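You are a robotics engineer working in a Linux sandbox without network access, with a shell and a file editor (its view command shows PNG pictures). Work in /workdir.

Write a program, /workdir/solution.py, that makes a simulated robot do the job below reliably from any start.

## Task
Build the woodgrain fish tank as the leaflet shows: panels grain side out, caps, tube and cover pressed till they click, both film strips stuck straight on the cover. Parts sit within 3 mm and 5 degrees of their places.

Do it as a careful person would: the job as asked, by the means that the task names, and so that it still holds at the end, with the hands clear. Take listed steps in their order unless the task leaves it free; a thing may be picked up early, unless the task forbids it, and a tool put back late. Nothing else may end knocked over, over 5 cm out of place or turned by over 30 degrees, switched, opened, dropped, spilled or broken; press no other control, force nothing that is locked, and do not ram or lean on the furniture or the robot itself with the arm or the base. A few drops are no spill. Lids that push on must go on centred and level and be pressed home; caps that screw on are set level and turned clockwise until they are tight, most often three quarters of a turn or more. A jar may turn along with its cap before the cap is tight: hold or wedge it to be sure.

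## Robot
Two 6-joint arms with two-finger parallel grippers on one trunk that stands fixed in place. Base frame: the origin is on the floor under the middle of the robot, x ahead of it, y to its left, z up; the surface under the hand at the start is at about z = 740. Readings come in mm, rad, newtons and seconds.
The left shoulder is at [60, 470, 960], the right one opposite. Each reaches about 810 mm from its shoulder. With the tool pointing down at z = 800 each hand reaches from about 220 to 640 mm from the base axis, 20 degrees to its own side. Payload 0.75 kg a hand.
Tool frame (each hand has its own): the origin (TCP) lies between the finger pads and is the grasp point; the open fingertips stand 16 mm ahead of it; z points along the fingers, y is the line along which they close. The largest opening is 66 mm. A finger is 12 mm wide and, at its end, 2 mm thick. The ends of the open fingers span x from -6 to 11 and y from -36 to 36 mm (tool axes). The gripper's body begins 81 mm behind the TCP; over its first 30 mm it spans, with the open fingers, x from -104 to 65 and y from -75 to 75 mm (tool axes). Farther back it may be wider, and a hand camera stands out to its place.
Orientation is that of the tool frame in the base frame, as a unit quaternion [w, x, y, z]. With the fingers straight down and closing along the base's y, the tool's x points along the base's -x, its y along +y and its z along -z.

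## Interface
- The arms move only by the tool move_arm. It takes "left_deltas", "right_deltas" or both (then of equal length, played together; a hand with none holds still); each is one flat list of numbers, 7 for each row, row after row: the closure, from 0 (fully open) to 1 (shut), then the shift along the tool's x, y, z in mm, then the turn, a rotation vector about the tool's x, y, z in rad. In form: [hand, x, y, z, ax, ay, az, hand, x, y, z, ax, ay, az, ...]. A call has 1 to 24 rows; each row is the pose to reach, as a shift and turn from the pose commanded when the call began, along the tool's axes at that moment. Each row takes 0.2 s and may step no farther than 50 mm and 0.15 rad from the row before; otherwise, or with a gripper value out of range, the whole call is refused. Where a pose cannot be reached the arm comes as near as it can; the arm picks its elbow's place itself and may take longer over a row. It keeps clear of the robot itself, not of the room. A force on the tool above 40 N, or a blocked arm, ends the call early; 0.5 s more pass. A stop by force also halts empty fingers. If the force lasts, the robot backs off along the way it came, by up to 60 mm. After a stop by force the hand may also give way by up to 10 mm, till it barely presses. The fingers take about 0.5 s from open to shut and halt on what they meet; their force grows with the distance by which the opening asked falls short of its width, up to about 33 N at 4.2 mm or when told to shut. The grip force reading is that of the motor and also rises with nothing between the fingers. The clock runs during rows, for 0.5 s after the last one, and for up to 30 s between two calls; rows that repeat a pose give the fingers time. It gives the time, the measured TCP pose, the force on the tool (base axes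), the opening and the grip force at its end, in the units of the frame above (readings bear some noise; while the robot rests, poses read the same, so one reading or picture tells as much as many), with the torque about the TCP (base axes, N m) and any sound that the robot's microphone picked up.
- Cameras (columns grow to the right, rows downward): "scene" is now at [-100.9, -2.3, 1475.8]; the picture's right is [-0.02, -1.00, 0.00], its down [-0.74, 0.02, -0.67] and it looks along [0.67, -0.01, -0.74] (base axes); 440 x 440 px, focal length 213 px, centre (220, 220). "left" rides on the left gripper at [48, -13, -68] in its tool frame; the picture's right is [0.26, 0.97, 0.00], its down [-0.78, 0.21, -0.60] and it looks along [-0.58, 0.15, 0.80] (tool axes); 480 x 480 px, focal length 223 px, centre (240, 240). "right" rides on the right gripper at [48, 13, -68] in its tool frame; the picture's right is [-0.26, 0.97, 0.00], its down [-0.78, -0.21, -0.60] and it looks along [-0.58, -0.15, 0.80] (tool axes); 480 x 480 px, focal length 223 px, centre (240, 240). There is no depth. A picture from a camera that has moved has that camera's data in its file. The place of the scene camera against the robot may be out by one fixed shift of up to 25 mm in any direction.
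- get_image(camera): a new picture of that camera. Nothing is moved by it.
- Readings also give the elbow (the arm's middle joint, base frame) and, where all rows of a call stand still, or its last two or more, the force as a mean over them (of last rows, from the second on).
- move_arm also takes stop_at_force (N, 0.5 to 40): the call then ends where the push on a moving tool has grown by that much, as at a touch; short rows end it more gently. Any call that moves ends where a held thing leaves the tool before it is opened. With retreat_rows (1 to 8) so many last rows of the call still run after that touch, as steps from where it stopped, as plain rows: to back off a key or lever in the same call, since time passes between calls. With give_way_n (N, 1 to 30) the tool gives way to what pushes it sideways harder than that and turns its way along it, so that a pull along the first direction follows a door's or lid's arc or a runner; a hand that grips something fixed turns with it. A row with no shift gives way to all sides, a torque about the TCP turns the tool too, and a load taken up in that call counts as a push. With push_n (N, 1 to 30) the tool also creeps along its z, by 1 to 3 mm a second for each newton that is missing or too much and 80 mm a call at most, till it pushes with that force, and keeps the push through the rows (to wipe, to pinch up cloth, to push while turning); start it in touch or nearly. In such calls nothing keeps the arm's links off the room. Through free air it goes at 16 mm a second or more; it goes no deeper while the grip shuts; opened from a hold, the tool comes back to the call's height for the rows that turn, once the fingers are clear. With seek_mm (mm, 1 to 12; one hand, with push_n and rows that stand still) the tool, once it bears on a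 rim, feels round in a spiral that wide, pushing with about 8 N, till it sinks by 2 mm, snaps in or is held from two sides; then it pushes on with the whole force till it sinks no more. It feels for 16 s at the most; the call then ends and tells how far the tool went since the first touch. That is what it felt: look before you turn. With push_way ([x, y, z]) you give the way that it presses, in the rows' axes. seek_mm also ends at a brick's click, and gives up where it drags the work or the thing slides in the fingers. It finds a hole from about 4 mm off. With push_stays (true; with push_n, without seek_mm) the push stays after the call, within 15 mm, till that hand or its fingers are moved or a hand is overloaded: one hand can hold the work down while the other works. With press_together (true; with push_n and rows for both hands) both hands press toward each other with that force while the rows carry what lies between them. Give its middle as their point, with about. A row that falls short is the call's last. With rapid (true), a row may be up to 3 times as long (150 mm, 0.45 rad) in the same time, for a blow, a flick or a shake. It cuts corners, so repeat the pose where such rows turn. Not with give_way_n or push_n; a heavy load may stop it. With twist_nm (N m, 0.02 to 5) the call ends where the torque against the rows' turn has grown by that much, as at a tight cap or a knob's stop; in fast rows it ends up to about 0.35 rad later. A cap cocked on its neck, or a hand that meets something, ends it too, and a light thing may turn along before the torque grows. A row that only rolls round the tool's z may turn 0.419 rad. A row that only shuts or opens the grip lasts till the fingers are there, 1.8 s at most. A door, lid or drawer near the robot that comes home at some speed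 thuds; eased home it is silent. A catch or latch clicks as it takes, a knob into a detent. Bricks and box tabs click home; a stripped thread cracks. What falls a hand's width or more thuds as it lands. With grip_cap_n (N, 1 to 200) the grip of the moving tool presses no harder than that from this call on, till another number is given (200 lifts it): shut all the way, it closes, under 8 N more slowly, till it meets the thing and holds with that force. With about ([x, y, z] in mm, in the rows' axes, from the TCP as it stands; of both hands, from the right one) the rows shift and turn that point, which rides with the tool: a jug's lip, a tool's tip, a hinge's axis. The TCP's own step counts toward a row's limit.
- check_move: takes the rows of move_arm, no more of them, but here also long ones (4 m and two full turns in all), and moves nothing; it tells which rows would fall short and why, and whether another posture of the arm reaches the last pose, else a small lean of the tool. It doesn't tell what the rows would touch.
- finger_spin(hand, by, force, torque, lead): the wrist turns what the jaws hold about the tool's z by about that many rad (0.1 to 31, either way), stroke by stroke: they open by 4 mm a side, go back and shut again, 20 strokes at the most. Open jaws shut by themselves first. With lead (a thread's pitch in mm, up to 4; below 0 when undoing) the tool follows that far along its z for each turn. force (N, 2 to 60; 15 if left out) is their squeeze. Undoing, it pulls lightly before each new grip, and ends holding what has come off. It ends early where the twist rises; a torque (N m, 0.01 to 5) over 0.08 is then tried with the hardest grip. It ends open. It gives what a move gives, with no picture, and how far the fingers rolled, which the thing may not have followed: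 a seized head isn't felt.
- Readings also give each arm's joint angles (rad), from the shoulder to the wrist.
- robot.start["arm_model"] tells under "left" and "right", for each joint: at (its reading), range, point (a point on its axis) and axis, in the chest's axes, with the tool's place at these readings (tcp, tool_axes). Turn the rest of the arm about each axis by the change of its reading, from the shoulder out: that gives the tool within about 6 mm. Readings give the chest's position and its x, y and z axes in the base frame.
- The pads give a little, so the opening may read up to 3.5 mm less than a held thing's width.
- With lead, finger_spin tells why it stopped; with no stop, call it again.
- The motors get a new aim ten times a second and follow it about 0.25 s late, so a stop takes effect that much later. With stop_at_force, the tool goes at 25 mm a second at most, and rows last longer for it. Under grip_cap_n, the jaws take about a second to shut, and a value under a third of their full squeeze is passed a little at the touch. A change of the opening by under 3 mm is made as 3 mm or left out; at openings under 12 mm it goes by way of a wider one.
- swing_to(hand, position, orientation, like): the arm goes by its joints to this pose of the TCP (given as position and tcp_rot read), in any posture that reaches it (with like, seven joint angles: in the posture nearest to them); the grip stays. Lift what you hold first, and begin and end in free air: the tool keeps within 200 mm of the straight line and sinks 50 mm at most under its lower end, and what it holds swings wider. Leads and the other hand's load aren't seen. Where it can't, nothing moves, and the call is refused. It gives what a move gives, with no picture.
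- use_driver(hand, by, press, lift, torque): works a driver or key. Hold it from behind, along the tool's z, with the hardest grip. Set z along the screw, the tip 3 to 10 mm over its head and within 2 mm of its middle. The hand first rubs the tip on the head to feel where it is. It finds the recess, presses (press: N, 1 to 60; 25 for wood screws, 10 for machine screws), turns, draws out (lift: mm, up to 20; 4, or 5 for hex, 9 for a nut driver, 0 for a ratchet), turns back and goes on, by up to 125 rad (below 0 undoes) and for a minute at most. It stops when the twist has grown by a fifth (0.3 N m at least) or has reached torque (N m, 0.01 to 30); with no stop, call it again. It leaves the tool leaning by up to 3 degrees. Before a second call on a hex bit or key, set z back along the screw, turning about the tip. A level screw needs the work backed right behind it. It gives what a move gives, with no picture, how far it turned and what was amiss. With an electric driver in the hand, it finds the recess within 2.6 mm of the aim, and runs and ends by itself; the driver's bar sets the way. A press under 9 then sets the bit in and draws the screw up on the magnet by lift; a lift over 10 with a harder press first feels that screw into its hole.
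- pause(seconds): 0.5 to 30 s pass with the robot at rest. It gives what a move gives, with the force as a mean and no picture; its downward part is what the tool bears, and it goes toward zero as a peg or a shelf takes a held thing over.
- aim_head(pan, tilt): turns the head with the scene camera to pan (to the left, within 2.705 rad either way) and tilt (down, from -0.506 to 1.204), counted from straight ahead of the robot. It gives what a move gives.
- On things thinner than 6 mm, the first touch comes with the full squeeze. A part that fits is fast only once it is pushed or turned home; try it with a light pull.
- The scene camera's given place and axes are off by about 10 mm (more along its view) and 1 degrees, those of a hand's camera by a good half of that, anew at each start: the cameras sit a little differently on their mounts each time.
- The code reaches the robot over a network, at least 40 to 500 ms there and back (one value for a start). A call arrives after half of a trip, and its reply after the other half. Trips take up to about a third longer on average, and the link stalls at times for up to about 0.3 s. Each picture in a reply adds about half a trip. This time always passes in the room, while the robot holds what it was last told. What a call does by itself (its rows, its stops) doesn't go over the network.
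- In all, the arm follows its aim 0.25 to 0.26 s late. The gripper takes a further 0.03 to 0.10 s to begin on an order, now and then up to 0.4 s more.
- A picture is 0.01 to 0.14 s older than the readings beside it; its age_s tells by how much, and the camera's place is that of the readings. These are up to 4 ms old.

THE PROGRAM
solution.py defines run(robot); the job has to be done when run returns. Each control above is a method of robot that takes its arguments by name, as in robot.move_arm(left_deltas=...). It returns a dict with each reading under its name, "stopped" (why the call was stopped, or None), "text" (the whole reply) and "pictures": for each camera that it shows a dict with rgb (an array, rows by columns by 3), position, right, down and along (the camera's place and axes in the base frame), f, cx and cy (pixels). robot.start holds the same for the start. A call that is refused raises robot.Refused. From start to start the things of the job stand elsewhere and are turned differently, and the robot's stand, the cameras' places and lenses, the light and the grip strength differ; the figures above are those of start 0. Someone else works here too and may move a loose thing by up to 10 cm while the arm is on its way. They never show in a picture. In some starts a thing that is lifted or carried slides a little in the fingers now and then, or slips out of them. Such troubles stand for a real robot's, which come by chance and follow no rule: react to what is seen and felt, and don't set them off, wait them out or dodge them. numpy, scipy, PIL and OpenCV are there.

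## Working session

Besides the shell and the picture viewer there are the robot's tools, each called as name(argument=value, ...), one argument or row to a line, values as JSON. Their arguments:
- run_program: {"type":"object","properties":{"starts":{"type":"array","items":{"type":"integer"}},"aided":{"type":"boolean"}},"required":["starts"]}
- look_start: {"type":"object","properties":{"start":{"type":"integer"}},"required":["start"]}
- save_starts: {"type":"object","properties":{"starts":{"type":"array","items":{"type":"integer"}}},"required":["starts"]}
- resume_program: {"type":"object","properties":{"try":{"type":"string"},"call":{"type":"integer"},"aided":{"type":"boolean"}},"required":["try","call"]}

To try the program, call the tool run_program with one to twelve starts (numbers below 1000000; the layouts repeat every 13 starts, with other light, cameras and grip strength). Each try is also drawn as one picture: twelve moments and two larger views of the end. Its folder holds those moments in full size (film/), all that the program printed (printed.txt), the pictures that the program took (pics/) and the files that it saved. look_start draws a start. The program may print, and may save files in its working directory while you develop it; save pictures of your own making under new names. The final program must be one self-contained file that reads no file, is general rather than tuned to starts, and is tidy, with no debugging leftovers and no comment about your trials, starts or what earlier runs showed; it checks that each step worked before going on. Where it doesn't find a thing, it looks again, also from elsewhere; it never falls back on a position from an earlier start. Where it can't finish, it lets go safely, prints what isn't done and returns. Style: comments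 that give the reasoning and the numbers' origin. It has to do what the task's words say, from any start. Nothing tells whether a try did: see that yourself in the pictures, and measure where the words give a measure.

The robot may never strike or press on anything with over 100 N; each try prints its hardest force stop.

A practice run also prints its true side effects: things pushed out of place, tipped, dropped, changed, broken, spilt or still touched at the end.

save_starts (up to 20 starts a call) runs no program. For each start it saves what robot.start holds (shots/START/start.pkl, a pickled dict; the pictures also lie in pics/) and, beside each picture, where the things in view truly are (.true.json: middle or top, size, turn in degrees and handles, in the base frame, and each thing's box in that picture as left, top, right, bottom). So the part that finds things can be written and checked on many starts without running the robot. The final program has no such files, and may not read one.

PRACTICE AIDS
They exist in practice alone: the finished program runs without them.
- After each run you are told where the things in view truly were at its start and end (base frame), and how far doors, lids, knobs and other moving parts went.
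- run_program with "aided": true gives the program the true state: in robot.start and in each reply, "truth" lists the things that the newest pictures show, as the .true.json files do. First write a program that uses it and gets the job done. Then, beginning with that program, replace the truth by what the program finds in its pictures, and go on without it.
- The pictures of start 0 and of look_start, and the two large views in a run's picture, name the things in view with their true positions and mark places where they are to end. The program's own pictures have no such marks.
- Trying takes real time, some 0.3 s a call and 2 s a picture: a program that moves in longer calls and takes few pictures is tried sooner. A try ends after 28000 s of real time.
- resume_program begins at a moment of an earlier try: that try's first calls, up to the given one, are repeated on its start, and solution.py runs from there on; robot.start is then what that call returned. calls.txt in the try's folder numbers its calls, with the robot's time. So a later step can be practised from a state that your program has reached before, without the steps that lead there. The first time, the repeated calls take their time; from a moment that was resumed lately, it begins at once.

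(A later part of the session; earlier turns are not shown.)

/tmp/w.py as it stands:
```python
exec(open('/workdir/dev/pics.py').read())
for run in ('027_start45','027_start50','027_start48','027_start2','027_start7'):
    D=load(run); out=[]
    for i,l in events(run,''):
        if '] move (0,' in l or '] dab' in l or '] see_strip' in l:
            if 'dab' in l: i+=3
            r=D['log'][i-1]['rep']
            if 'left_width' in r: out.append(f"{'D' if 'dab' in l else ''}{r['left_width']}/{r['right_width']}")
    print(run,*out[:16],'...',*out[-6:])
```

```bash
cd /workdir && cat src/45_bench.py src/55_plan.py
```

```text
# ----------------------------------------------------------------------------
# The kit: how each part can lie and be gripped, and where it belongs.
# ----------------------------------------------------------------------------

# The tool's pose on the part, the width gripped, the opening to come with, and a penalty.
Grasp = collections.namedtuple("Grasp", "pose width opening penalty")

TILTS = np.arange(-60, 61, 7.5) * DEG
# The corners of a fingertip, and the middle of the pad behind it.
TIP_CORNERS, TIP = np.array([[-0.4, 0, 13.5], [9.9, 0, 13.5]]), np.array([4.6, 0, 8])
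PALMS = skin(palm_shape("left") + palm_shape("right"), 8)


def pinches(point, closing, width, play, penalty=0.0, down=-EZ):
    """Grasps at every tilt about the closing line and with the hand either way round.
    The pads lie over the point, and the fingertips reach just as far down as it."""
    grasps = []
    for sign, tilt in itertools.product((1, -1), TILTS):
        pose = np.eye(4)
        pose[:3, :3] = np.column_stack([np.cross(sign * closing, down), sign * closing, down])
        pose = pose @ turn(1, tilt)
        reach = ((TIP_CORNERS - TIP) @ pose[:3, :3].T @ down).max()
        pose[:3, 3] = point - reach * down - pose[:3, :3] @ TIP
        grasps.append(Grasp(pose, width, min(width + 2 * play, OPEN), penalty + 0.6 * tilt ** 2))
    return grasps


def turned(rest, first, last, step=5):
    return [turn(2, yaw * DEG) @ rest for yaw in range(first, last, step)]


ANY_WAY, EITHER_END = turned(np.eye(4), 0, 360), turned(np.eye(4), -90, 90)


class Part(Node):
    """A loose thing. `rests` are the poses in which it can lie on a flat top; lifted by `rise`,
    it is clear of its holder or seat, and an empty hand is clear of it. `presses` are the ways
    to bear on its top. One that doesn't stand would fall over or roll if it were set down."""

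    def __init__(self, world, name, pieces, rests, grasps=(), presses=(), rise=45.0, stands=True):
        super().__init__(world, name, world.board, pieces=pieces)
        self.rests, self.presses, self.rise, self.stands = rests, presses, rise, stands
        # A hand that leans far over would touch the part with its palm or its camera.
        body = Room([(piece, np.eye(4)) for piece in pieces])
        self.grasps = [grasp for grasp in grasps if body.admits(grasp.pose, PALMS, 5)]
        corners = np.vstack([piece.points for piece in pieces])
        self.middle, self.radius = (corners.min(0) + corners.max(0)) / 2, np.linalg.norm(np.ptp(corners, axis=0)) / 2
        self.small, self.skin = self.radius < 50, skin(pieces, max(self.radius / 25, 3))
        self.found = self.sought = self.inspected = self.seated = False
        self.balked = 0  # how often it wouldn't go home since it was last gripped

    @property
    def group(self):
        """The part and all that is built on it."""
        return [part for part in self.world.parts if part.rides_on(self)]

    def mark(self, found):
        for part in self.group:
            part.found, part.sought = found, False

    def tire_of(self, used):
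        """Makes a grasp and its likes dearer, so that a second try doesn't fail as the first did."""
        self.grasps, self.presses = (
            [g._replace(penalty=g.penalty + (np.abs((g.pose - used.pose) * [60, 60, 60, 1]).max() < 10)) for g in grasps]
            for grasps in (self.grasps, self.presses))

    def unsettle(self, mm):
        """It may have slid by about so much: between the pads, or on what it stands on."""
        if self.hand:
            self.doubt(mm * np.array([1, 0.1, 1, 0.2, 2, 0.2]), inv(self.local) @ shift(*TIP))
        else:
            self.doubt(mm * np.array([1, 1, 0.1, 0.05, 0.05, 0.5]), inv(self.pose) @ shift(*self.pose[:3, 3]))


def make_panel(world, length):
    # By its faces anywhere along the top; one that lies flat, across its edges.
    places = np.arange(-90, 91, 15.0)
    places = places[np.abs(places) < length / 2 - 10]
    grasps = [g for y in places for g in pinches([0, y, 21], EX, 4, 6, (y / 60) ** 2)]
    grasps += [g for y in places[::2] for s in (-1, 1) for g in pinches([1.5 * s, y, 20], EZ, 40, 8, 3, s * EX)]
    rests = [rest for s in (-1, 1) for rest in turned(shift(z=2) @ turn(1, s * np.pi / 2) @ shift(z=-20), -90, 90)]
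    name = "long panel" if length > 150 else "short panel"
    return Part(world, name, panel_shape(length), rests, grasps, rise=62, stands=False)


def make_cap(world):
    ways = [turn(2, a)[:3, 0] for a in np.arange(0, 180, 15) * DEG]
    grasps = [g for closing in ways for g in pinches([0, 0, 3.5], closing, 15, 5)]
    # Where room is short, it is taken higher up and with less play.
    grasps += [g for closing in ways for g in pinches([0, 0, 6.5], closing, 15, 3, 1.5)]
    # One that lies on its side, with its x down, is taken by its sides, so near its top that the
    # fingertips don't stick out under it once it is upright; or else from end to end.
    for down, closing in (turn(2, roll * DEG)[:3, :2].T for roll in (0, -20, 20)):
        grasps += pinches((5.5 - 8 * abs(down[1])) * down + 10.5 * EZ, closing, 15, 3, 0.5 + abs(down[1]), down)
    grasps += pinches([5, 0, 9.6], EZ, 19, 5, 2, EX)
    rests = [np.eye(4), *turned(shift(-9, 0, 7.6) @ turn(1, np.pi / 2), 0, 360, 45)]
    # Fingertips 6 mm apart straddle the dome's top; wider apart, they would cock the cap. Their ends have to be level.
    presses = [Grasp(shift(z=12) @ pose @ shift(*-6.6 * EZ - TIP_CORNERS.mean(0)), 0, 6, (lean / 20) ** 2)
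               for lean in range(-24, 25, 8) for pose in turned(turn(0, np.pi + lean * DEG), 0, 360, 20)]
    return Part(world, "cap", cap_shape(), rests, grasps, presses)


def make_tube(world):
    # Its seat is at the end of the arms' reach, so the hand may also lean round it toward the robot.
    grasps = [g for lean in (0, 15) for closing, _, up in [turn(1, -lean * DEG)[:3, :3].T] for y in range(-30, 31, 15)
              for g in pinches(y * EY - (5.5 - lean / 15) * up, closing, 15, 6, (y / 30) ** 2 + lean / 40, -up)]
    return Part(world, "tube", tube_shape(), turned(shift(z=8), -90, 90), grasps, pinches([0, 0, 6.5], EX, 0, 4.5), stands=False)


SIGHTS = 14  # the filter keeps track of where so many past pictures were taken from


class Bench(World):
    """The green board and all that stands on or round it."""

    def __init__(self):
        super().__init__()
        self.board = Node(self, "board", pieces=board_shape())
        self.viewpoints = itertools.cycle([Node(self, "viewpoint") for _ in range(SIGHTS)])
        self.platform = Fixture(self, "platform", pieces=platform_shape())
        self.table = Fixture(self, "table", self.board, pieces=table_shape())
        self.rack = Fixture(self, "rack", self.board, shift(-68, 280), rack_shape())
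        self.block = Fixture(self, "block", self.board, shift(-107.5, 0), block_shape())
        self.rest = Fixture(self, "rest", self.board, shift(-110, -300), rest_shape())

        self.plinth = Part(self, "plinth", plinth_shape(), EITHER_END, [
            g for x, y in POSTS for closing in (EX, EY)
            for g in pinches([x, y, 26] - 3 * np.sign([x, y, 0]) * closing, closing, 18, 8)])
        self.panels = [make_panel(self, length) for length in (121, 121, 201, 201)]
        self.caps = [make_cap(self) for _ in POSTS]
        self.tank = Part(self, "tank", tank_shape(), EITHER_END,
                         [g for x in span(58.5) for g in pinches([x, 0, 94], EX, 3, 9)], rise=75)
        self.hood = Part(self, "hood", hood_shape(), ANY_WAY,
                         pinches([HANDLE, 0, 12], EX, 12, 7) + pinches([HANDLE, 0, 12], EY, 44, 8, 1.0))
        self.tube = make_tube(self)
        self.cover = Part(self, "cover", cover_shape(), ANY_WAY,
                          [g for y in range(-45, 46, 15) for g in pinches([0, y, 1.5], EX, 56, 5, (y / 30) ** 2)],
                          [g for pose in turned(np.eye(4), 0, 180, 45) for g in pinches([4, 0, 30], pose[:3, 0], 0, 4.5)])
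        self.strips = [Part(self, "film strip", strip_shape(DROOP), turned(shift(z=24.5), -90, 90)) for _ in range(2)]
        self.leaflet = Part(self, "leaflet", leaflet_shape(), turned(np.eye(4), -40, 41))
        # Of things of one colour the larger comes first, as the smaller would fit into its outline.
        self.parts = [self.leaflet, self.plinth, self.hood, self.cover, self.tank,
                      *self.panels[::-1], *self.strips, self.tube, *self.caps]

        # What lies in a holder is first expected there; the panels lean 5 degrees in their slots.
        homes = [(panel, self.rack, shift(x, 0, 8) @ turn(1, -5 * DEG), [1, 2, 0.3, 0.1, 2, 0.3])
                 for panel, x in zip(self.panels, RACK_SLOTS)]
        homes += [(strip, self.block, shift(x, 0, 24.5), [1, 1, 0.5, 0.1, 0.1, 0.5])
                  for strip, x in zip(self.strips, span(27.5))]
        homes += [(self.tube, self.rest, shift(z=19), [1, 2, 0.5, 0.1, 0, 0.3])]
        for part, holder, local, sigmas in homes:
            part.put(holder, local, sigmas)
            part.found = True

    def bodies(self):
        return [self.board] + [part for part in self.parts if part.found]

    def floor(self, x, y):
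        """The height of the broad top or post, if any, on which a small thing would come to lie."""
        height, plinth_tops = ground(x, y), [(self.plinth, which) for which in (0, 1, 7, 13, 19)]
        for body, which in ((self.rack, 0), (self.block, 0), *plinth_tops, (self.hood, 1)):
            if body.found:
                slab, frame = body.pieces[which], inv(self.board.pose) @ body.pose
                low, high = slab.points.min(0), slab.points.max(0)
                places = apply(inv(frame), np.stack([x, y, height], -1))
                over = ((places > low) & (places < high))[..., :2].all(-1)
                height = np.where(over, height + high[2] - places[..., 2], height)
        return height


def ground(x, y):
    """The height of the board, or of the table beside it."""
    return np.where((np.abs(x) < BOARD[0]) & (np.abs(y) < BOARD[1]), 0.0, TABLE)


# ----------------------------------------------------------------------------
# Planning: clear ways, good viewpoints, and which hand takes a part how.
# ----------------------------------------------------------------------------

class Room:
    """All that stands in a hand's way, as (piece, pose) pairs. A plan once made is checked
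    with less `care`, so that a millimetre's correction doesn't overthrow it."""

    def __init__(self, placed, care=1.0):
        self.care = care
        corners = [apply(T, piece.points) for piece, T in placed]
        self.low, self.high = np.array([c.min(0) for c in corners]), np.array([c.max(0) for c in corners])
        self.planes = [np.c_[piece.normals, piece.offsets] @ inv(T) for piece, T in placed]

    def admits(self, pose, points, margins):
        points = apply(pose, points)
        margins = np.broadcast_to(margins, len(points))
        low, high = points - margins[:, None], points + margins[:, None]
        for k in np.flatnonzero(((self.low < high.max(0)) & (self.high > low.min(0))).all(1)):
            near = ((self.low[k] < high) & (self.high[k] > low)).all(1)
            if ((points[near] @ self.planes[k][:, :3].T + self.planes[k][:, 3]).max(1) < margins[near]).any():
                return False
        return True

    def admits_arm(self, arm, angles, opening, extra=0.0):
        points, margins = arm.cloud(angles, opening)
        return np.isfinite(arm.strain(angles)) and self.admits(arm.pose_at(angles), points, self.care * margins + extra)

    def crowds(self, arm, angles, opening):
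        """Whether the hand has less than 2.5 times the room that it needs."""
        points, margins = arm.cloud(angles, opening)
        return not self.admits(arm.pose_at(angles), points, margins + 1.5 * np.minimum(margins, 6))


def standing(bench, without=None):
    """The pieces of all that no hand carries."""
    return [(piece, pose) for body in bench.solids() if not body.hand and not body.rides_on(without)
            for pose in [body.pose] for piece in body.pieces]


def carried(bench, arm):
    return [(piece, body.pose) for body in bench.solids() if body.hand is arm.tool for piece in body.pieces]


def clear_path(arm, goal, room, spare):
    """The shortest of a few paths up, over and down, by the joints, that keeps clear; else a detour.

    The margin grows to `spare` with the distance from the ends, as the arm cuts corners on its way."""
    def lifts(q):
        tucked = np.where([0, 1, 1, 0, 0, 0], PARK, q)
        straight = [arm.eased(arm.solve(shift(-z / 5, 0, z) @ arm.pose_at(q))) for z in (25, 80, 140) if arm.held]
        return [q, *straight, q - [0, 0.1, 0, 0, 0, 0], q - [0, 0.25, 0, 0, 0, 0], (q + tucked) / 2, tucked]

    def length(corners):
        """A load is also kept low, as it would tumble if it slipped out high up."""
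        top = max(arm.pose_at(q)[2, 3] for q in corners) if arm.held else 0
        return np.linalg.norm(np.diff(corners, axis=0) * [1, 1, 0.6, 0.3, 0.3, 0.2], axis=1).sum() + top / 150

    def passes(q, margin):
        points, margins = arm.cloud(q, arm.width)
        pose = arm.pose_at(q)
        return room.admits(pose, points, margins + margin) and (
            not arm.held or room.admits(pose @ arm.held.local, arm.held.skin, margin))

    def detours(q):
        options = q + arm.tool.world.random.normal(size=(40, 6)) * 0.25 - [0.1, 0.1, 0, 0, 0, 0]
        return itertools.islice((q for q in options if np.isfinite(arm.strain(q)) and passes(q, spare)), 12)

    def candidates():
        yield from sorted(([start, a, b, goal] for a in lifts(start) for b in lifts(goal)), key=length)
        yield from ([start, a, lifts(a)[-1], lifts(goal)[-1], goal] for a in detours(start))
        yield from ([start, lifts(start)[-1], lifts(b)[-1], b, goal] for b in detours(goal))

    start = arm.tool.angles
    for corners in candidates():
        fine = np.vstack([np.linspace(a, b, 8) for a, b in zip(corners, corners[1:])])
        places = np.r_[0, np.cumsum(strides(arm.side, fine))]
        ticks = np.linspace(0, places[-1], int(places[-1] / 15) + 2)[1:]
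        path = resample(fine, places, ticks)
        margins = np.minimum(0.2 * np.minimum(ticks, places[-1] - ticks), spare)
        if all(passes(path[i], margins[i]) for i in np.argsort(-margins)[:-1]):
            return list(path)
    return None


def uncertainty(part, other, cov):
    """How unsure the part's place on another thing is, in mm, in the worst direction at its ends."""
    ends = apply(part.pose, [part.skin.min(0), part.skin.max(0)])
    gain = part.gain() - other.gain()
    G = np.vstack([gain[:3] + np.cross(gain[3:].T, end).T for end in ends])
    return np.sqrt(np.linalg.eigvalsh(G @ cov @ G.T)[-1] / 2)


def viewpoints(arm, room, focus, farthest):
    """Joint angles, drawn at random, at which the arm's camera has a point in view."""
    count = 4000
    draw = functools.partial(arm.tool.world.random.uniform, size=count)
    poses = np.tile(np.eye(4), (count, 1, 1))
    poses[:, :3, :3] = Rotation.from_euler("ZYX", np.c_[draw(-3.2, 3.2), draw(2.2, 3.6), draw(-0.7, 0.7)]).as_matrix()
    # The fingers leave the upper half of the picture free.
    spots = unit(np.c_[draw(-0.3, 0.3), draw(-0.6, 0), np.ones(count)]) * draw(130, farthest)[:, None]
    poses[:, :3, 3] = focus - np.einsum("nij,nj->ni", poses[:, :3, :3], apply(arm.camera.local, spots))
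    options = arm.solve(poses)
    return (q for q in options[arm.strain(options) < 1] if room.admits_arm(arm, q, OPEN, 25))


def best_viewpoint(arm, options, part, other, lens):
    """The joint angles at which the arm's camera tells most about where the part is on the other thing."""
    bench = part.world

    def doubt_left(angles):
        saved, joints, width = bench.save(), arm.tool.joints, arm.width
        arm.stand(arm.reading_for(angles), OPEN)
        # The picture has to show both, not lean on what is thought to be known of either.
        for body in (part, bench.plinth):
            body.doubt([3, 3, 2, 0.5, 0.5, 1])
        marks = bench.marks(lens, [body for body in bench.bodies() if body is part or body.rides_on(bench.plinth)])
        H = marks.slopes()[marks.sure] / 1.2
        left = uncertainty(part, other, np.linalg.solve(np.eye(len(bench.cov)) + bench.cov @ (H.T @ H), bench.cov))
        arm.stand(joints, width)
        bench.restore(saved)
        return left

    return min(options, key=doubt_left)


def way_out(arm, part, pose, grasp, room):
    """Shifts that take the hand, with or without the part, from a grasp into free air:
    straight up or, for a small part under something, out from under it first."""
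    tool = pose @ grasp.pose
    if not (part.stands or room.admits_arm(arm, arm.solve(tool), grasp.width)):
        return None  # open fingers may straddle a peg that they meet once they are shut on a panel
    back = -30 * unit(tool[:3, 2] * [1, 1, 0]) + 2 * EZ
    for shifts in [[part.rise * EZ]] + [[back, back + part.rise * EZ]] * int(part.small):
        steps = [shift(*s) for a, b in zip([2 * EZ * bool(part.hand)] + shifts, shifts) for s in np.linspace(a, b, 4)]
        if (all(room.admits_arm(arm, arm.solve(step @ tool), grasp.opening + 2 * room.care) for step in steps)
                and not (part.small and not all(room.admits(step @ pose, part.middle[None], 7) for step in steps[1:]))):
            return shifts
    return None


class Holds:
    """The ways to hold a part at some poses, with their costs. Reach is worked out for all
    at once; whether there is room for the hand, only for those that come into question."""

    def __init__(self, part, hands, poses, room):
        self.part, self.hands, self.poses, self.room, self.extras = part, hands, poses, room, {}
        self.strains = np.tile([grasp.penalty / 2 for _, grasp in hands], (len(poses), 1))
        for arm in {arm for arm, _ in hands}:
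            own = [k for k, hand in enumerate(hands) if hand[0] is arm]
            tools = np.array(poses)[:, None] @ np.array([hands[k][1].pose for k in own])
            self.strains[:, own] += np.maximum(*(arm.strain(arm.solve(shift(z=z) @ tools)) for z in (0, part.rise)))
        self.costs = self.strains.copy()

    def confirm(self, i, k):
        """Looks into the room round a hold. Tells whether its cost stands."""
        (arm, grasp), pose, part = self.hands[k], self.poses[i], self.part
        key = arm, (pose @ grasp.pose).round(2).tobytes()
        if key not in self.extras:
            opening = grasp.opening if part.stands else grasp.width
            crowded = not part.small and self.room.crowds(arm, arm.solve(pose @ grasp.pose), opening)
            self.extras[key] = 1.5 * crowded if way_out(arm, part, pose, grasp, self.room) else np.inf
        cost, self.costs[i, k] = self.costs[i, k], self.strains[i, k] + self.extras[key]
        return cost == self.costs[i, k]


# One hand's carrying of a part to a pose.
Leg = collections.namedtuple("Leg", "cost arm grasp start goal")


def legs(starts, goals):
    """The possible legs between two sets of holds, the cheapest first."""
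    unused = np.zeros(len(starts.hands))
    while True:
        costs = starts.costs.min(0) + goals.costs.min(0) + unused
        k = costs.argmin()
        i, j = starts.costs[:, k].argmin(), goals.costs[:, k].argmin()
        if np.isinf(costs[k]):
            return
        if starts.confirm(i, k) and goals.confirm(j, k):
            unused[k] = np.inf
            yield Leg(costs[k], *starts.hands[k], starts.poses[i], goals.poses[j])


def free_spots(part, room):
    """Places on the board, with room round them, where a part can be set down to be gripped anew."""
    for x, y in itertools.product(range(-120, 121, 40), range(-360, 361, 40)):
        spot = part.world.board.pose @ shift(x, y, -part.skin[:, 2].min())
        if not part.small:
            poses = [spot @ pose for pose in turned(np.eye(4), 0, 360, 30)]
            yield from ([pose] for pose in poses if room.admits(pose @ shift(z=9), part.skin, 8))
        elif abs(y) < 210 and room.admits(spot, [[0, 0, 23]], 22):
            if part.hand or part.pose[2, 2] < 0.5:
                yield from ([spot @ rest] for rest in part.rests[1:])
            yield [spot @ pose for pose in turned(np.eye(4), 0, 360, 15)]


def meeting_spots():
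    """Poses in the air between the arms at which one hand may pass a part to the other."""
    for y, yaw, roll in itertools.product((-80, 80), range(0, 360, 30), (0, -45, 45)):
        yield [shift(380, y, 950) @ turn(2, yaw * DEG) @ turn(1, roll * DEG)]


def hands_pass(first, second, rise):
    """Whether the taking hand can come in beside the giving one, and that one then draw back."""
    def angles(leg, back):
        return leg.arm.solve(first.goal @ leg.grasp.pose @ shift(z=-back))

    return np.isfinite(first.arm.strain(angles(first, rise))) and all(
        Room(first.arm.pieces(angles(first, a), first.grasp.opening)).admits_arm(second.arm, angles(second, b), 40, 20)
        for a, b in ((0, 0), (0, rise), (rise, 0)))


def plan_route(part, goals, arms, regrip):
    """The best single leg from where the part is to one of the goals; with `regrip`, the best two."""
    room = Room(standing(part.world, part), 0.3 if part.hand else 1)
    any_hand = [(arm, grasp) for arm in arms for grasp in part.grasps]
    first_hand = [(arm, arm.grasp._replace(pose=inv(part.local))) for arm in arms if arm.held is part] or any_hand
    here = Holds(part, first_hand, [part.pose], room)
    if part.hand:
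        here.costs[:], here.confirm = 0, lambda i, k: True
    if not regrip:
        return list(itertools.islice(legs(here, Holds(part, first_hand, goals, room)), 1))

    there, routes, tries = Holds(part, any_hand, goals, room), [], 1 if part.stands else 6
    for spot in free_spots(part, room) if part.stands else meeting_spots():
        seconds = list(itertools.islice(legs(Holds(part, any_hand, spot[:1], room), there), tries))
        firsts = itertools.islice(legs(here, Holds(part, first_hand, spot, room)), tries) if seconds else []
        routes += [[a, b] for a in firsts for b in seconds
                   if part.stands or (a.arm is not b.arm and hands_pass(a, b, part.rise))]
    return min(routes, key=lambda route: route[0].cost + route[1].cost, default=None)
```

```bash
cd /workdir && cat dev/refind.py /tmp/rf.sh dev/first.py exp/drop.py exp/full.py dev/w.py; diff <(cat src/*.py) bak/final_039.py
```

```text
# refind.py run first last name [v]: repeats a search on the logged pictures first..last
exec(open('/workdir/dev/w.py').read())
def setup(run,a,z,name):
    R=Run(run); b=R.b; kept=[]
    for i in [p for p in R.pics if a<=p<=z]:
        v=R.at(i,'after')
        if i==max(p for p in R.pics if p<=z): R.at(i); b.fit(v,b.bodies())
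        for arm in R.rig.arms:
            w=next(e['rep'][arm.side+'_width'] for e in R.D['log'][:i][::-1] if 'left_width' in e['rep'])
            for limb,fr in zip(arm.limbs,arm.limb_frames(arm.tool.joints,w)): limb.local=fr
        s=Sight(b,v); s.rgb=R.rgb; kept.append((s,s.view.camera.local))
    sights=[s for s,_ in kept]
    for s,l in kept: s.view.camera.put(b.board,l,[1,1,1,.1,.1,.1])
    for s in sights: s.predict(b)
    return R,sights,next(p for p in b.parts if name in p.name and not p.found)
if __name__=='__main__':
    run,a,z,name=sys.argv[1],int(sys.argv[2]),int(sys.argv[3]),sys.argv[4]
    R,sights,part=setup(run,a,z,name); b=R.b
    _tp=try_poses;_t=tally;Q=[]
    def tally(s): r=_t(s); Q.append(r); return r
    def try_poses(part,poses,*a):
        Q.clear(); t=time.time(); r=_tp(part,poses,*a); P=Poll(part,sights)
        print(len(poses),r and (round(r[0],1),round(r[1],2)),apply(poses[0],part.middle).round(),f'votes {P.at(apply(poses[0],P.points)).mean():.2f}',' '.join(f'{a[0]:.2f},{c[0]:.2f}/{c[1]:.0f}' for a,c in sorted(zip(Q[::2],Q[1::2]),key=lambda x:-x[0][0])[:3]),f'{time.time()-t:.0f}s'); return r
    if len(sys.argv)>5:
        P=Poll(part,sights); row=[]
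        for s,v in P.votes.items():
            im=cv2.resize(s.rgb[...,::-1],v.shape[::-1]).astype(float); im[v>0]=im[v>0]*.3+[180,0,180]; im[v==0]=im[v==0]*.6+[100,50,0]; row.append(cv2.resize(im.clip(0,255).astype(np.uint8),(240,240)))
        cv2.imwrite(f'/tmp/row_{run[-3:]}.png',np.hstack(row[:5]))
    t=time.time(); find(part,sights); tr=[t for t in R.truth or [] if name.split()[-1] in t['name']]
    B=np.array([t['centre'] for e in R.D['log'] for t in e['rep'].get('truth') or [] if 'stand' in t['name']][0])-[-68,280,9]
    print(run[-3:],part.found,apply(part.local,part.middle).round(),'x',part.local[:3,0],'y',part.local[:3,1],'true',[((t['centre']-B).astype(int).tolist(),t['tilt']) for t in tr if t['tilt']>6 or len(tr)==1],f'{time.time()-t:.0f}s')
cd /workdir
( python dev/refind.py 038_start119 144 155 short v; python dev/refind.py 038_start121 112 122 short v; python dev/refind.py 038_start122 450 461 tube v ) > /tmp/o1 2>&1 &
( python dev/refind.py 038_start123 166 177 short v;  python dev/refind.py 038_start124 59 69 long v; python dev/refind.py 038_start125 342 353 tank v ) > /tmp/o2 2>&1; wait; cat /tmp/o1 /tmp/o2
python -c "
import cv2,numpy as np
cv2.imwrite('/workdir/v/a.png',np.vstack([cv2.imread(f'/tmp/row_{s}.png') for s in (119,122,124,125)]))"
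# first.py runs..: repeats each run's first search and compares with the logged one
exec(open('/workdir/dev/refind.py').read().split("if __name__")[0])
for run in sys.argv[1:]:
    z=events(run,'find hood')[0][0]; t=time.time()
    R,sights,_=setup(run,1,z,'hood'); b=R.b; out=[]
    for p in b.parts:
        if not p.found:
            find(p,sights)
            if not p.found: out.append(p.name+' LOST')
    new={p:p.local for p in b.parts}
    R.at(min(p for p in R.pics if p>z))
    for p in b.parts[1:]:
        like=[q for q in b.parts if q.name==p.name]
        q=min(like,key=lambda q:np.linalg.norm(apply(q.local,q.middle)-apply(new[p],p.middle)))
        d=np.linalg.norm(apply(q.local,q.middle)-apply(new[p],p.middle)); a=np.degrees(np.arccos(np.clip(q.local[:3,2]@new[p][:3,2],-1,1)))
        if (d>2 or a>4) and p.name not in('long panel','short panel','tube','film strip'): out.append(f'{p.name} {d:.0f}mm {a:.0f}deg')
    print(run,out,f'{time.time()-t:.0f}s',flush=True)
# lets go of some parts in mid-air, to practise finding and taking them again
_clasp=Builder.clasp; DROPS={}
def clasp(s,arm,part,grasp):
    r=_clasp(s,arm,part,grasp)
    if not DROPS:
        g=DROPS['g']=np.random.default_rng(int(abs(s.first['left_position'][2]*977+s.first['right_position'][1]*131)))
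        DROPS['todo']=[s.bench.panels[g.integers(4)],*g.choice([s.bench.tank,s.bench.hood,s.bench.tube,s.bench.cover,s.bench.cover],2,replace=False)]
    if r and part in DROPS['todo']:
        DROPS['todo']=[p for p in DROPS['todo'] if p is not part]; part.fuse=int(DROPS['g'].choice([DROPS['g'].integers(2,5),DROPS['g'].integers(8,24)]))
    return r
Builder.clasp=clasp
_cm2=Rig.command
def cm2(s,tracks,**k):
    arm=next((a for a in tracks if a.held and hasattr(a.held,'fuse')),None)
    if arm and len(tracks)==1 and len(tracks[arm])>3 and np.abs(tracks[arm][-1]-arm.aim).max()>0.03:
        part,track=arm.held,tracks[arm]
        if part.fuse>=len(track)-3: part.fuse-=len(track)-3
        else:
            j=part.fuse; del part.fuse; track=track[:j+3]; wide=1-min(arm.grasp.width+7,66)/66
            if j>19: _cm2(s,{arm:track[:10]}); track=track[10:]; j-=10
            def rows(c,f=arm.rows):
                r=np.reshape(f(c),(-1,7)); r[-3:,0]=wide; return r.ravel().tolist()
            arm.rows=rows; _cm2(s,{arm:track},**k); del arm.rows
            _cm2(s,{arm:[arm.tool.joints]*4}); arm.adrift=True
            dbg('DROP',part.name,apply(part.pose,part.middle)); return False
    return _cm2(s,tracks,**k)
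Rig.command=cm2
# the whole job, with a checkpoint before each step; after a resume it skips the steps done
_W,_persist=Worker,Worker.persist
def persist(s,step,*a):
    s.count=getattr(s,'count',-1)+1
    if not s.more.get('count',0)<=s.count<=globals().get('LAST',99): return
    if s.count: checkpoint(s,count=s.count)
    dbg('=====',s.count,step.__name__,a[0][0].name if a and isinstance(a[0],list) else '',f'clock {LOG[-1]["rep"].get("clock") if LOG else 0}')
    _persist(s,step,*a)
Worker.persist=persist
def Worker(robot): return builder(robot,_W)
# a dry worker in the state after a logged picture
exec(open('/workdir/dev/near.py').read().split("if __name__")[0])
def worker(run,i,now=None):
    R=Run(run); R.at(max(p for p in R.pics if p<=i),'after'); h=Worker.__new__(Worker); h.bench,h.rig,h.head,h.R=R.b,R.rig,R.head,R
    h.lenses={a:View(R.D['start']['pictures'][a.side],a.camera) for a in R.rig.arms}
    e=next(e for e in R.D['log'][:now or i][::-1] if 'left_width' in e['rep'])
    for a in R.rig.arms:
        a.read(e['rep']); a.aim=a.tool.joints
        for p in R.b.parts:
            if p.parent is a.tool: a.held=p; a.grasp=min(p.grasps,key=lambda g:np.abs(g.pose-inv(p.local)).sum())
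    for p in R.b.parts: p.seated=p is not R.b.plinth and p.rides_on(R.b.plinth)
    return h
def why(h,arm,q,opening=None):
    P,M=arm.cloud(q,opening or arm.width); W=apply(arm.pose_at(q),P); out=[]
    for nd in h.bench.solids():
        if nd.hand is not arm.tool:
            f=lambda W:np.min([(apply(inv(nd.pose),W)@pc.normals.T+pc.offsets).max(1) for pc in nd.pieces],0)
            d=f(W)-M; out.append((round(d.min(),1),nd.name,P[d.argmin()].round().astype(int).tolist()))
            if arm.held: out.append((round(f(apply(arm.pose_at(q)@arm.held.local,arm.held.skin)).min(),1),nd.name,'held'))
    return [(float(a),b,c) for a,b,c in sorted(out,key=lambda o:o[0])[:3]]
2433c2433
<             # It keeps about a quarter of its sag to the side, and on the slope its lower edge lands first.
---
>             # Held at a slant, it keeps about half of its sag to the side.
2435c2435
<             ends.lower(cover.pose @ aim @ shift(1.1 * steepness - 0.25 * sag), (7, 4.5, 2.5, -1))
---
>             ends.lower(cover.pose @ aim @ shift(steepness * (0.4 - 0.75 * sag)), (7, 4.5, 2.5, -1))
2439c2439
<             if last or (share > 0.4 and abs(miss[0, 3]) < min(1.9, 3.2 - FOLD * abs(yaw_of(miss)))):
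---
>             if last or (share > 0.4 and abs(miss[0, 3]) < min(2.2, 3.5 - FOLD * abs(yaw_of(miss)))):
```

```bash
cd /workdir && cat src/70_build.py
```

```text
# ----------------------------------------------------------------------------
# Fitting parts into their seats
# ----------------------------------------------------------------------------

# A part's place: its pose on the host, the way in (poses against that one), the height
# under which it counts as entered, and whether it has to be pressed till it clicks.
Seat = collections.namedtuple("Seat", "host pose way entered clicks")

HOME = 4.5  # a part that is home may still look up to so high above its place
SEATED = [0.8, 0.8, 0.4, 0.3, 0.3, 0.5]  # its play there, in mm and degrees


def straight_way(first, last):
    return [shift(z=first), shift(z=last)]


def tilted_way(length, entry, lead):
    """For a part with 1 mm of play lengthwise, too little to hit: one end goes in ahead and short
    of its stop, is pushed up to that, and so leaves all the play to the other end."""
    tilt = turn(0, -lead / length)
    return [shift(0, -2.5, entry + 6 + lead / 2) @ tilt, shift(0, -2.5, entry + lead / 5) @ tilt,
            shift(0, 2, entry - lead / 6) @ tilt, shift(0, 1.5, entry - lead)]


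def height(part, seat):
    """How far the part's highest end is above its place."""
    return (apply(part.pose, part.skin) - apply(seat.host.pose @ seat.pose, part.skin))[:, 2].max()


def beside(part, seat):
    """Whether the part's foot has gone past its seat on the outside; a panel's would then be 7 mm off."""
    foot = part.skin[part.skin[:, 2] < part.skin[:, 2].min() + 1]
    return np.linalg.norm((apply(part.pose, foot) - apply(seat.host.pose @ seat.pose, foot))[:, :2], axis=1).max() > 4.5


def distance(part, seat):
    return np.linalg.norm(apply(part.pose, part.middle) - apply(seat.host.pose @ seat.pose, part.middle))


def taken(seat, parts):
    return any(part.seated and distance(part, seat) < 14 for part in parts)


class Builder(Handler):
    def stations(self):
        """Places to which the plinth can be slid, with their costs: first where it is, then the best ones.

        The arms reach it best near the robot, but from under 25 mm behind the board's middle, or over 40 mm
        aside, it leaves no room at the film's ends. Turned a little, it offers one of them its far side."""
        bench, plinth = self.bench, self.bench.plinth
        room, rim = Room(standing(bench, plinth)), plinth.skin[plinth.skin[:, 2] > 7]
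        best, weights = bench.board.pose @ shift(32, -12), np.array([1, 0.6, 0, 0, 0, 120]) / 15
        yield np.linalg.norm(untwist(inv(best) @ plinth.pose) * weights) - 1.5, plinth.pose
        grid = np.array(list(itertools.product(range(-16, 65, 8), range(-60, 85, 12), [0], [0], [0], np.arange(-12, 13, 4) * DEG)))
        costs = np.linalg.norm(grid * weights, axis=1)
        for k in costs.argsort():
            way = untwist(inv(plinth.pose) @ best @ twist(grid[k]))
            if all(room.admits(plinth.pose @ twist(way * share), rim, 5 * share) for share in np.linspace(1, 0.2, 9)):
                yield costs[k], best @ twist(grid[k])

    def best_station(self, efforts):
        """The one, if any, where these efforts are least, even if a slide ends 5 mm and 2 degrees off."""
        bench, plinth = self.bench, self.bench.plinth

        def total_at(station, most):
            saved, total = bench.save(), 0
            plinth.local = inv(plinth.parent.pose) @ station
            try:
                for total in itertools.accumulate(efforts(), np.hypot):
                    if total >= most:
                        break
            except Trouble:
                total = most
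            bench.restore(saved)
            return min(total, most)

        best, least = None, np.inf
        for index, (cost, station) in enumerate(self.stations()):
            if cost + 1.5 >= least:  # the efforts hardly ever come to less
                break
            if total_at(station, least - cost) < least - cost:
                misses = np.array([[x, y, 0, 0, 0, 0.4 * DEG * x * y] for x in (-1, 1) for y in (-1, 1)]) * (5 if index else 2)
                cost += np.mean([total_at(station @ twist(miss), 10) for miss in misses])
                best, least = (station, cost) if cost < least else (best, least)
        return best

    def shift_plinth(self, goal):
        """It trails behind the corner by which it is dragged, so each pull takes the one that is farthest out.
        Once the tank is in, only the caps can be gripped; it swings freely round those, so the pulls are short."""
        require(goal is not None, "no hand can take it there")
        bench, plinth = self.bench, self.bench.plinth
        handles = [plinth] + [part for part in bench.panels + bench.caps if part.seated]
        for near_enough in (4, 10, 12, 12):
            way = untwist(inv(plinth.pose) @ goal)
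            far = np.linalg.norm(way * [1, 1, 0, 0, 0, 120])
            if far < near_enough:
                return
            way *= min(15 / far, 1) if bench.tank.seated else 1
            hands = [(arm, grasp._replace(pose=pose, penalty=grasp.penalty + 2 * part.small - lead / 8))
                     for arm in self.rig.arms if not arm.held for part in handles for grasp in part.grasps
                     for pose in [inv(plinth.pose) @ part.pose @ grasp.pose]
                     for lead in [np.linalg.norm((goal - plinth.pose) @ pose[:, 3])]]
            room = Room(standing(bench))
            here = Holds(plinth, hands, [plinth.pose], room)
            options = (leg for share in (1, 0.5) for leg in legs(here, Holds(plinth, hands, [plinth.pose @ twist(way * share)], room)))
            leg = next(options, None)
            require(leg, "no hand can take hold of the plinth")
            self.slide(plinth, leg)

    def goals(self, part, seat):
        pose = seat.host.pose @ seat.pose
        return [pose @ spin for spin in turned(np.eye(4), 0, 360, 15)] if part.small else [pose]

    def effort(self, part, seat):
        """The cost of the best hold that takes the part to its seat; dearer if it has to be gripped anew on the way."""
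        hands, room = [(arm, grasp) for arm in self.rig.arms for grasp in part.grasps], Room(standing(self.bench, part))

        def cost(starts, goals):
            return next((leg.cost / 2 for leg in legs(starts, goals)), np.inf)

        if part.hand or part.parent is seat.host:
            there = Holds(part, hands, self.goals(part, seat)[:1], room)
            return cost(there, there)
        here, there = Holds(part, hands, [part.pose], room), Holds(part, hands, self.goals(part, seat), room)
        return min(cost(here, there), 3 + max(cost(here, here), cost(there, there)))

    def efforts_ahead(self):
        """Plays the steps that are left through on the model."""
        loose = [part for part in self.bench.parts if not part.seated]
        for _, parts, seat in steps(self.bench):
            if not taken(seat, parts):
                part = next(part for part in parts if part in loose)
                if len(parts) > 1 or not part.found:  # then it isn't known where the part will come from
                    part.put(seat.host, seat.pose, SEATED)
                yield self.effort(part, seat)
                part.put(seat.host, seat.pose, SEATED)
                loose.remove(part)

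    def best_route(self, parts, seat):
        parts = [part for part in parts if part.hand or np.isfinite(self.effort(part, seat))]
        for regrip in (False, True):
            routes = {part: plan_route(part, self.goals(part, seat), self.rig.arms, regrip) for part in parts}
            if any(routes.values()):
                return min((option for option in routes.items() if option[1]), key=lambda option: sum(leg.cost for leg in option[1]))
        return None, None

    def advance(self, parts, seat):
        """Takes the next step that brings one of the parts toward the seat. Tells whether it is in."""
        if taken(seat, parts):
            return True
        self.take_stock(seat.host, *parts)
        loose = [part for part in parts if part.found and not part.seated]
        require(loose and seat.host.found, "a part isn't in sight")
        # A part that is in a hand or on the seat goes before its likes.
        loose = [part for part in loose if part.hand] or [part for part in loose if distance(part, seat) < 14] or loose
        if seat.clicks and distance(loose[0], seat) < 6 and not loose[0].hand and not loose[0].balked:
            return self.press_home(loose[0], seat)
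        part, route = self.best_route(loose, seat)
        if not route:
            self.shift_plinth(self.best_station(lambda: [min(self.effort(part, seat) for part in loose)]))
            part, route = self.best_route(loose, seat)
        for arm in self.rig.arms:
            if arm.held and (not route or arm.held.balked >= (1 if arm.held.stands else 2)):
                return self.give_up_grip(arm)
        require(route, "no hand can take it there")
        leg = route[0]
        if not part.hand:
            self.pick(part, leg.arm, leg.grasp)
        elif len(route) == 1:
            self.insert(leg.arm, seat._replace(pose=inv(seat.host.pose) @ leg.goal))
        elif part.stands:
            self.set_down(leg.arm, leg.goal)
        else:
            self.hand_over(*route)
        return False

    def persist(self, step, *args):
        """Repeats a step till it says that it is done, mending troubles on the way."""
        troubles = []
        for _ in range(30):
            try:
                if step(*args):
                    return
            except (Trouble, self.robot.Refused, np.linalg.LinAlgError) as trouble:
                troubles.append(str(trouble))
                self.recover()
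                require(troubles.count(troubles[-1]) < 6, troubles[-1])
        raise Trouble("it gets no farther")

    def push(self, arm, force, pose=None, offsets=((0, 0),) * 3):
        """Bears down at the present height, where the hand is or at offsets from a pose."""
        pose = arm.tool.pose if pose is None else pose
        drop = (apply(arm.tool.pose, TIP) - apply(pose, TIP))[2]
        self.rig.command({arm: [arm.pushing(shift(x, y, drop) @ pose, -force * EZ) for x, y in offsets]})

    def ease(self, arm):
        """Takes the push off, but for a trace that keeps the arm from springing back up."""
        self.push(arm, 0.15)

    def press(self, arm, most):
        """Pushes ever harder till something clicks or the fingers slip."""
        clicks, start = self.rig.clicks, arm.tool.pose
        for force in range(8, most + 1, 4):
            self.push(arm, force, start)
            if self.rig.clicks > clicks or np.linalg.norm(apply(arm.tool.pose, TIP) - apply(start, TIP)) > 3.5:
                break

    def press_home(self, part, seat):
        """Presses on top of a part that sits in its seat. By the task it clicks at 25 N
        at the latest; the joints' friction may take 10 N more."""
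        hands = [(arm, grasp) for arm in self.rig.arms for grasp in part.presses]
        holds, clicks = Holds(part, hands, [part.pose], Room(standing(self.bench, part))), self.rig.clicks
        for leg in itertools.islice(legs(holds, holds), 1):
            shifts = self.approach(part, leg.arm, leg.grasp._replace(pose=shift(z=4) @ leg.grasp.pose))
            self.rig.follow({leg.arm: leg.arm.line(part.pose @ leg.grasp.pose)}, 15, free=False)
            self.push(leg.arm, 3)
            if self.rig.clicks == clicks:
                self.press(leg.arm, 36)
            self.ease(leg.arm)
            self.bench.plinth.unsettle(1.5)
            if self.rig.clicks > clicks:
                part.seated = True
                part.put(seat.host, seat.pose, SEATED)
            self.withdraw(leg.arm, shifts)
            self.look(leg.arm.camera)
        part.balked += not part.seated
        require(part.seated, f"the {part.name} won't click")
        return True

    def rub(self, arm, seat, at_least):
        """Circles ever wider round the aim under a light push, till a part that stands on its seat's rim drops
        in. The soft arm takes up most of these circles; the part goes round by a millimetre or two."""
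        angles = np.linspace(0, 2.5 * np.pi, 13)
        aim, clicks = seat.host.pose @ seat.pose @ inv(arm.held.local), self.rig.clicks
        for count in range(1, 6):
            self.push(arm, 4, aim, 1.2 * count * np.c_[np.cos(angles), np.sin(angles)])
            self.push(arm, 6)
            if self.rig.clicks > clicks or (count >= at_least and height(arm.held, seat) < seat.entered):
                break

    def insert(self, arm, seat):
        part, rig, clicks = arm.held, self.rig, self.rig.clicks
        shallow = seat.entered < HOME  # too much so to see whether the part has entered

        def tool(offset):
            return seat.host.pose @ seat.pose @ offset @ inv(part.local)

        def clicked():
            return seat.clicks and rig.clicks > clicks

        def lower_than(limit):
            part.unsettle(1)
            self.bench.plinth.unsettle(1.5)
            self.look(camera)
            return clicked() or (height(part, seat) < limit and not beside(part, seat))

        self.make_way_for(arm)
        self.travel(arm, arm.solve(tool(shift(z=part.rise))))
        self.look(arm.camera)
        camera = self.watch(arm, part, seat.host, seat.host.pose @ seat.pose)
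        self.look(camera)
        # Where it catches, it is tried again about a millimetre off the aim.
        for attempt, mm in enumerate((0, 0.3, 0.8)):
            self.reach(arm, tool(seat.way[0]), 40, tries=1)
            self.look(arm.camera)
            self.look(camera)
            require(seat.host.found, "the work has been moved")
            require(arm.feels(arm.grasp), f"the {part.name} has slipped out")
            if not Room(standing(self.bench), 0).admits_arm(arm, arm.solve(tool(shift(z=2))), arm.width):
                part.balked += 1
                raise Trouble(f"the {part.name} has turned in the fingers")
            aside = shift(*self.bench.random.normal(0, mm, 2))
            rig.follow({arm: arm.line(*(tool(aside @ pose) for pose in seat.way[1:]))}, 15, free=False)
            if not lower_than(seat.entered) or (shallow and not clicked()):
                if seat.entered > 10:
                    continue  # rubbed, a panel, the tank or the tube would only swing round between the pads
                self.rub(arm, seat, shallow * (3 + attempt))
                if not lower_than(max(seat.entered, HOME)):
                    continue
            if seat.way[-1][2, 3] > 5:
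                rig.follow({arm: arm.line(tool(shift(z=1)))}, 30, free=False)
            self.push(arm, 3)
            if seat.clicks and not clicked():
                self.press(arm, 24 if part.small else 28)  # as much as the grip bears
            if clicked() or (lower_than(HOME) and not (shallow and seat.clicks and attempt < 2)):
                break
        else:
            part.unsettle(3)
            part.balked += 1
            raise Trouble(f"the {part.name} won't go home")
        self.ease(arm)
        part.seated = clicked() or not seat.clicks
        self.let_go(arm, seat.host, seat.pose, SEATED)
        part.seated |= clicked()
        if not part.seated:
            part.doubt([0, 0, 1.5, 2, 2, 0])
        self.bench.plinth.unsettle(1.5)
        self.look(camera)


def steps(bench):
    """The leaflet's steps 2 to 8: what is to be done, the parts that can serve, and the seat."""
    plinth, (x, y) = bench.plinth, POSTS[0]
    for name, parts, yaw, out in (("back", bench.panels[2:], 180, x), ("front", bench.panels[2:], 0, x),
                                  ("right", bench.panels[:2], 90, y), ("left", bench.panels[:2], -90, y)):
        way = tilted_way(np.ptp(parts[0].skin[:, 1]), 40, 12)
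        yield f"the {name} panel", parts, Seat(plinth, turn(2, yaw * DEG) @ shift(-out, 0, FLOOR), way, 37, False)
    for name, post in zip(("back left", "back right", "front left", "front right"), POSTS):
        yield f"the {name} cap", bench.caps, Seat(plinth, shift(*post, POST_TOP), straight_way(16, 2.5), 5, True)
    way = tilted_way(200, 40, 12)
    yield "the tank", [bench.tank], Seat(plinth, shift(z=FLOOR), [shift(z=14) @ way[0], *way], 37, False)
    yield "the hood", [bench.hood], Seat(bench.tank, shift(z=115), straight_way(12, -0.5), 2.7, False)
    yield "the tube", [bench.tube], Seat(bench.hood, shift(LAMP, 0, 20), tilted_way(136, 19, 9), 16, True)
    yield "the cover", [bench.cover], Seat(bench.hood, shift(PADS, 0, 9), straight_way(28, 0), 3, True)
```

```bash
cd /workdir && cat src/25_parts.py; (time python dev/refind.py 040_start122 55 66 "long panel" v) 2>&1 | tail -15
```

```text
# A thing's frame: the origin under its middle, x away from the robot and y to the
# left when it stands as in the leaflet. Outer sizes are the kit's and the task's;
# the details were measured in close pictures.

def finger_shape(sign):
    """A finger, from its gripping face: the blade as it looks, its end at its full 2 mm, and the root."""
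    blade = [(x, y, 13.5) for x in (-0.4, 9.9) for y in (0.1, 0.4)]
    blade += [(-22, 5.9, -48.1), (-22, 25, -48.1), (19.5, 6.2, -36.1), (19.5, 23.3, -36.1)]
    root = [(x, y, z) for x, z in ((19, -34), (26, -42), (28, -50), (25, -58), (-23, -45), (-25, -90), (18, -90))
            for y in (4.5, 24.5 if z > -40 else 29)]
    return [Piece(np.array(blade) * [1, sign, 1], "dark side"),
            box((-0.4, 9.9), (0, 2 * sign), (0, 13.5), "unknown", glass=True),
            Piece(np.array(root) * [1, sign, 1], "unknown", edges=False)]


def palm_shape(side):
    """The fingers' rail, the motor, the block on the back, the camera and the wrist."""
    blocks = (((-30, 29), span(75), (-118, -81)), ((-27, 30), span(20), (-165, -118)),
              ((-104, -27), span(42), (-152, -100)), ((38, 65), span(12, -14 * SIDE[side]), (-88, -63)))
    return [box(*block, "unknown", edges=False) for block in blocks] + [
        lathe([(44, -235), (44, -150)], "unknown", sides=8, edges=False)]


def forearm_shape():
    """From the wrist back to the elbow."""
    return [lathe([(42, -FOREARM), (42, 0)], "unknown", sides=8, edges=False)]


BOARD = np.array([170.0, 430.0])  # half sizes of the green board
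TABLE = -9.0  # the table's top, from the board's


def board_shape():
    return [box(span(BOARD[0]), span(BOARD[1]), (TABLE, 0), ("board", "table"), creases=True)]


def table_shape():
    """The table, as far as it matters round the board."""
    return [box((-190, 430), (-600, 520), (-50, TABLE), "table", edges=False)]


def platform_shape():
    """What the arms stand on, in the base frame; check_move refuses poses up to x = 182 and z = 836."""
    return [box((-300, 195), span(700), (600, 850), "unknown", glass=True)]


def leaflet_shape():
    """It leans on its stand like a tent."""
    return [Piece([(x, y, z) for x, z in ((-96, 0), (0, 265), (96, 0)) for y in span(210)], "print", edges=False)]


RACK_SLOTS = (-57, -19, 19, 57)


def rack_shape():
    return [box(span(72), span(50), (0, 8), "wood", edges=False)] + [
        box(span(2.5, x + side), span(50), (8, 18), "wood", edges=False) for x in RACK_SLOTS for side in (-5, 5)]


def block_shape():
    return [box(span(40), span(60), (0, 23.5), "unknown", edges=False)]


def rest_shape():
    return [box(span(18), span(50), (0, 8), "wood", edges=False)] + [
        box(span(4, x), span(4, y), (8, 25), "wood", edges=False) for x in (-13, 13) for y in (-44, 44)]


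FOLD, TAB = 66.0, 22.0  # where a film strip's end bends, and its length from there
DROOP = -6.5  # degrees by which the ends are bent where they overhang the block


def strip_shape(bend):
    """Its grained face. The ends are bent up by so many degrees."""
    end = apply(shift(y=FOLD) @ turn(0, bend * DEG), list(itertools.product(span(13.5), (0, TAB), (0.2, 0.5))))
    return [box(span(13.5), span(FOLD), (0.2, 0.5), "grain"), Piece(end, "grain"), Piece(end * [1, -1, 1], "grain")]


def panel_shape(length):
    """The grain faces -x."""
    return [box(span(2), span(length / 2), (0, 40), lambda normal: GRAIN if normal[0] < -0.5 else PALE, creases=True)]


POSTS = [(67.5 * sx, 107.5 * sy) for sx in (1, -1) for sy in (1, -1)]
FLOOR, POST_TOP = 8.0, 48.0


def plinth_shape():
    """A floor and four posts, each with a peg and with two grooves, 6 mm wide and deep."""
    pieces = [box(span(75), span(115), (0, FLOOR), BLACK, 1.0)]
    for x, y in POSTS:
        for xs, ys in ((span(6), span(6)), ((-6, -3), (-12, 6)), ((3, 6), (-12, 6)),
                       ((-12, 6), (-6, -3)), ((-12, 6), (3, 6))):
            pieces.append(box(x + np.sign(x) * np.array(xs), y + np.sign(y) * np.array(ys),
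                              (FLOOR - 1, POST_TOP), BLACK, 1.0))
        pieces.append(lathe([(2.9, 47), (2.9, 55), (2, 56)], BLACK, shift(x, y), 12))
    return pieces


def tank_shape():
    """Only the black rim shows reliably; the glass is there to be kept clear of."""
    walls = [wall for s in (-1, 1) for wall in (((s * 60, s * 57), span(100)), (span(60), (s * 100, s * 97)))]
    return ([box(*wall, (110, 120), "dark side") for wall in walls]
            + [box(*wall, (0, 110), "unknown", glass=True) for wall in walls])


HANDLE, PADS, LAMP = -30.0, 30.0, 35.0  # their places behind the hood's middle


def hood_shape():
    """Lip, plate, handle and reflector; at each end a pad for the cover, a socket and a clip."""
    pieces = [box(span(56), span(96), (0, 5), "dark side", edges=False),
              box(span(62), span(102), (4.2, 9), BLACK, 1.2),
              box(span(5.8, HANDLE), span(21.8), (8, 26.7), BLACK, 1.0),
              box(span(16, PADS), span(66), (8, 9.3), "silver")]
    for s in (-1, 1):
        pieces += [box(span(24, PADS), (s * 69, s * 92), (9, 13), "dark", edges=False),
                   box(span(11, LAMP), (s * 69, s * 78), (12, 31), ("white", "unknown"), 0.5)]
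        pieces += [box(span(2.5, LAMP + x), span(3, s * 58), (8, 25), "unknown", edges=False) for x in span(10.5)]
    return pieces


def cover_shape():
    outline = ((28, 0), (28, 30), (-6, 30), (-28, 8), (-28, 0))
    return [Piece([(x, y, z) for x, z in outline for y in span(95)], BLACK, creases=True)]


def tube_shape():
    """Its origin is the middle of its axis."""
    return [lathe([(radius, first), (radius, last)], paint, turn(0, np.pi / 2), 24)
            for radius, first, last, paint in ((7.75, -58, 58, "white"), (8, 58, 68, "unknown"), (8, -68, -58, "unknown"))]


def cap_shape():
    dome = [(7.6 * np.cos(a), 12 + 7.2 * np.sin(a)) for a in np.array([0, 20, 40, 60, 80]) * DEG]
    return [lathe([(7.1, 0), (7.6, 0.5), *dome], "gold")]


1 (np.float64(3.3), np.float64(0.82)) [-51. 279.  27.] votes 2.58 0.79,0.82/97 0s
2 (np.float64(4.0), np.float64(0.89)) [220. 141.  -7.] votes 3.28 0.89,0.89/101 0.79,0.80/84 1s
2 (np.float64(3.9), np.float64(0.87)) [220. 138.  -7.] votes 3.37 0.89,0.87/98 0.80,0.82/82 1s
2 (np.float64(3.5), np.float64(0.85)) [217. 145.  -7.] votes 3.30 0.84,0.85/98 0.78,0.81/77 1s
3 None [213. 220.  -4.] votes 2.24 0.19,0.33/70 0.04,0.04/98 0.01,0.02/61 1s
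12 (np.float64(2.2), np.float64(0.84)) [-53. 274.  30.] votes 2.88 0.78,0.84/90 0.72,0.83/98 0.62,0.77/95 3s
12 (np.float64(3.8), np.float64(0.88)) [200. 106.   5.] votes 3.93 0.90,0.88/108 0.81,0.82/116 0.66,0.65/144 3s
12 (np.float64(3.5), np.float64(0.89)) [200. 100.   5.] votes 3.99 0.88,0.89/106 0.53,0.56/172 0.51,0.59/167 3s
122 True [182. 136. -12.] x [ 0.1  0.  -1. ] y [-0.1  1.   0. ] true [([-52, 272, 28], 10)] 17s

real	0m20.035s
user	0m19.751s
sys	0m0.252s
```

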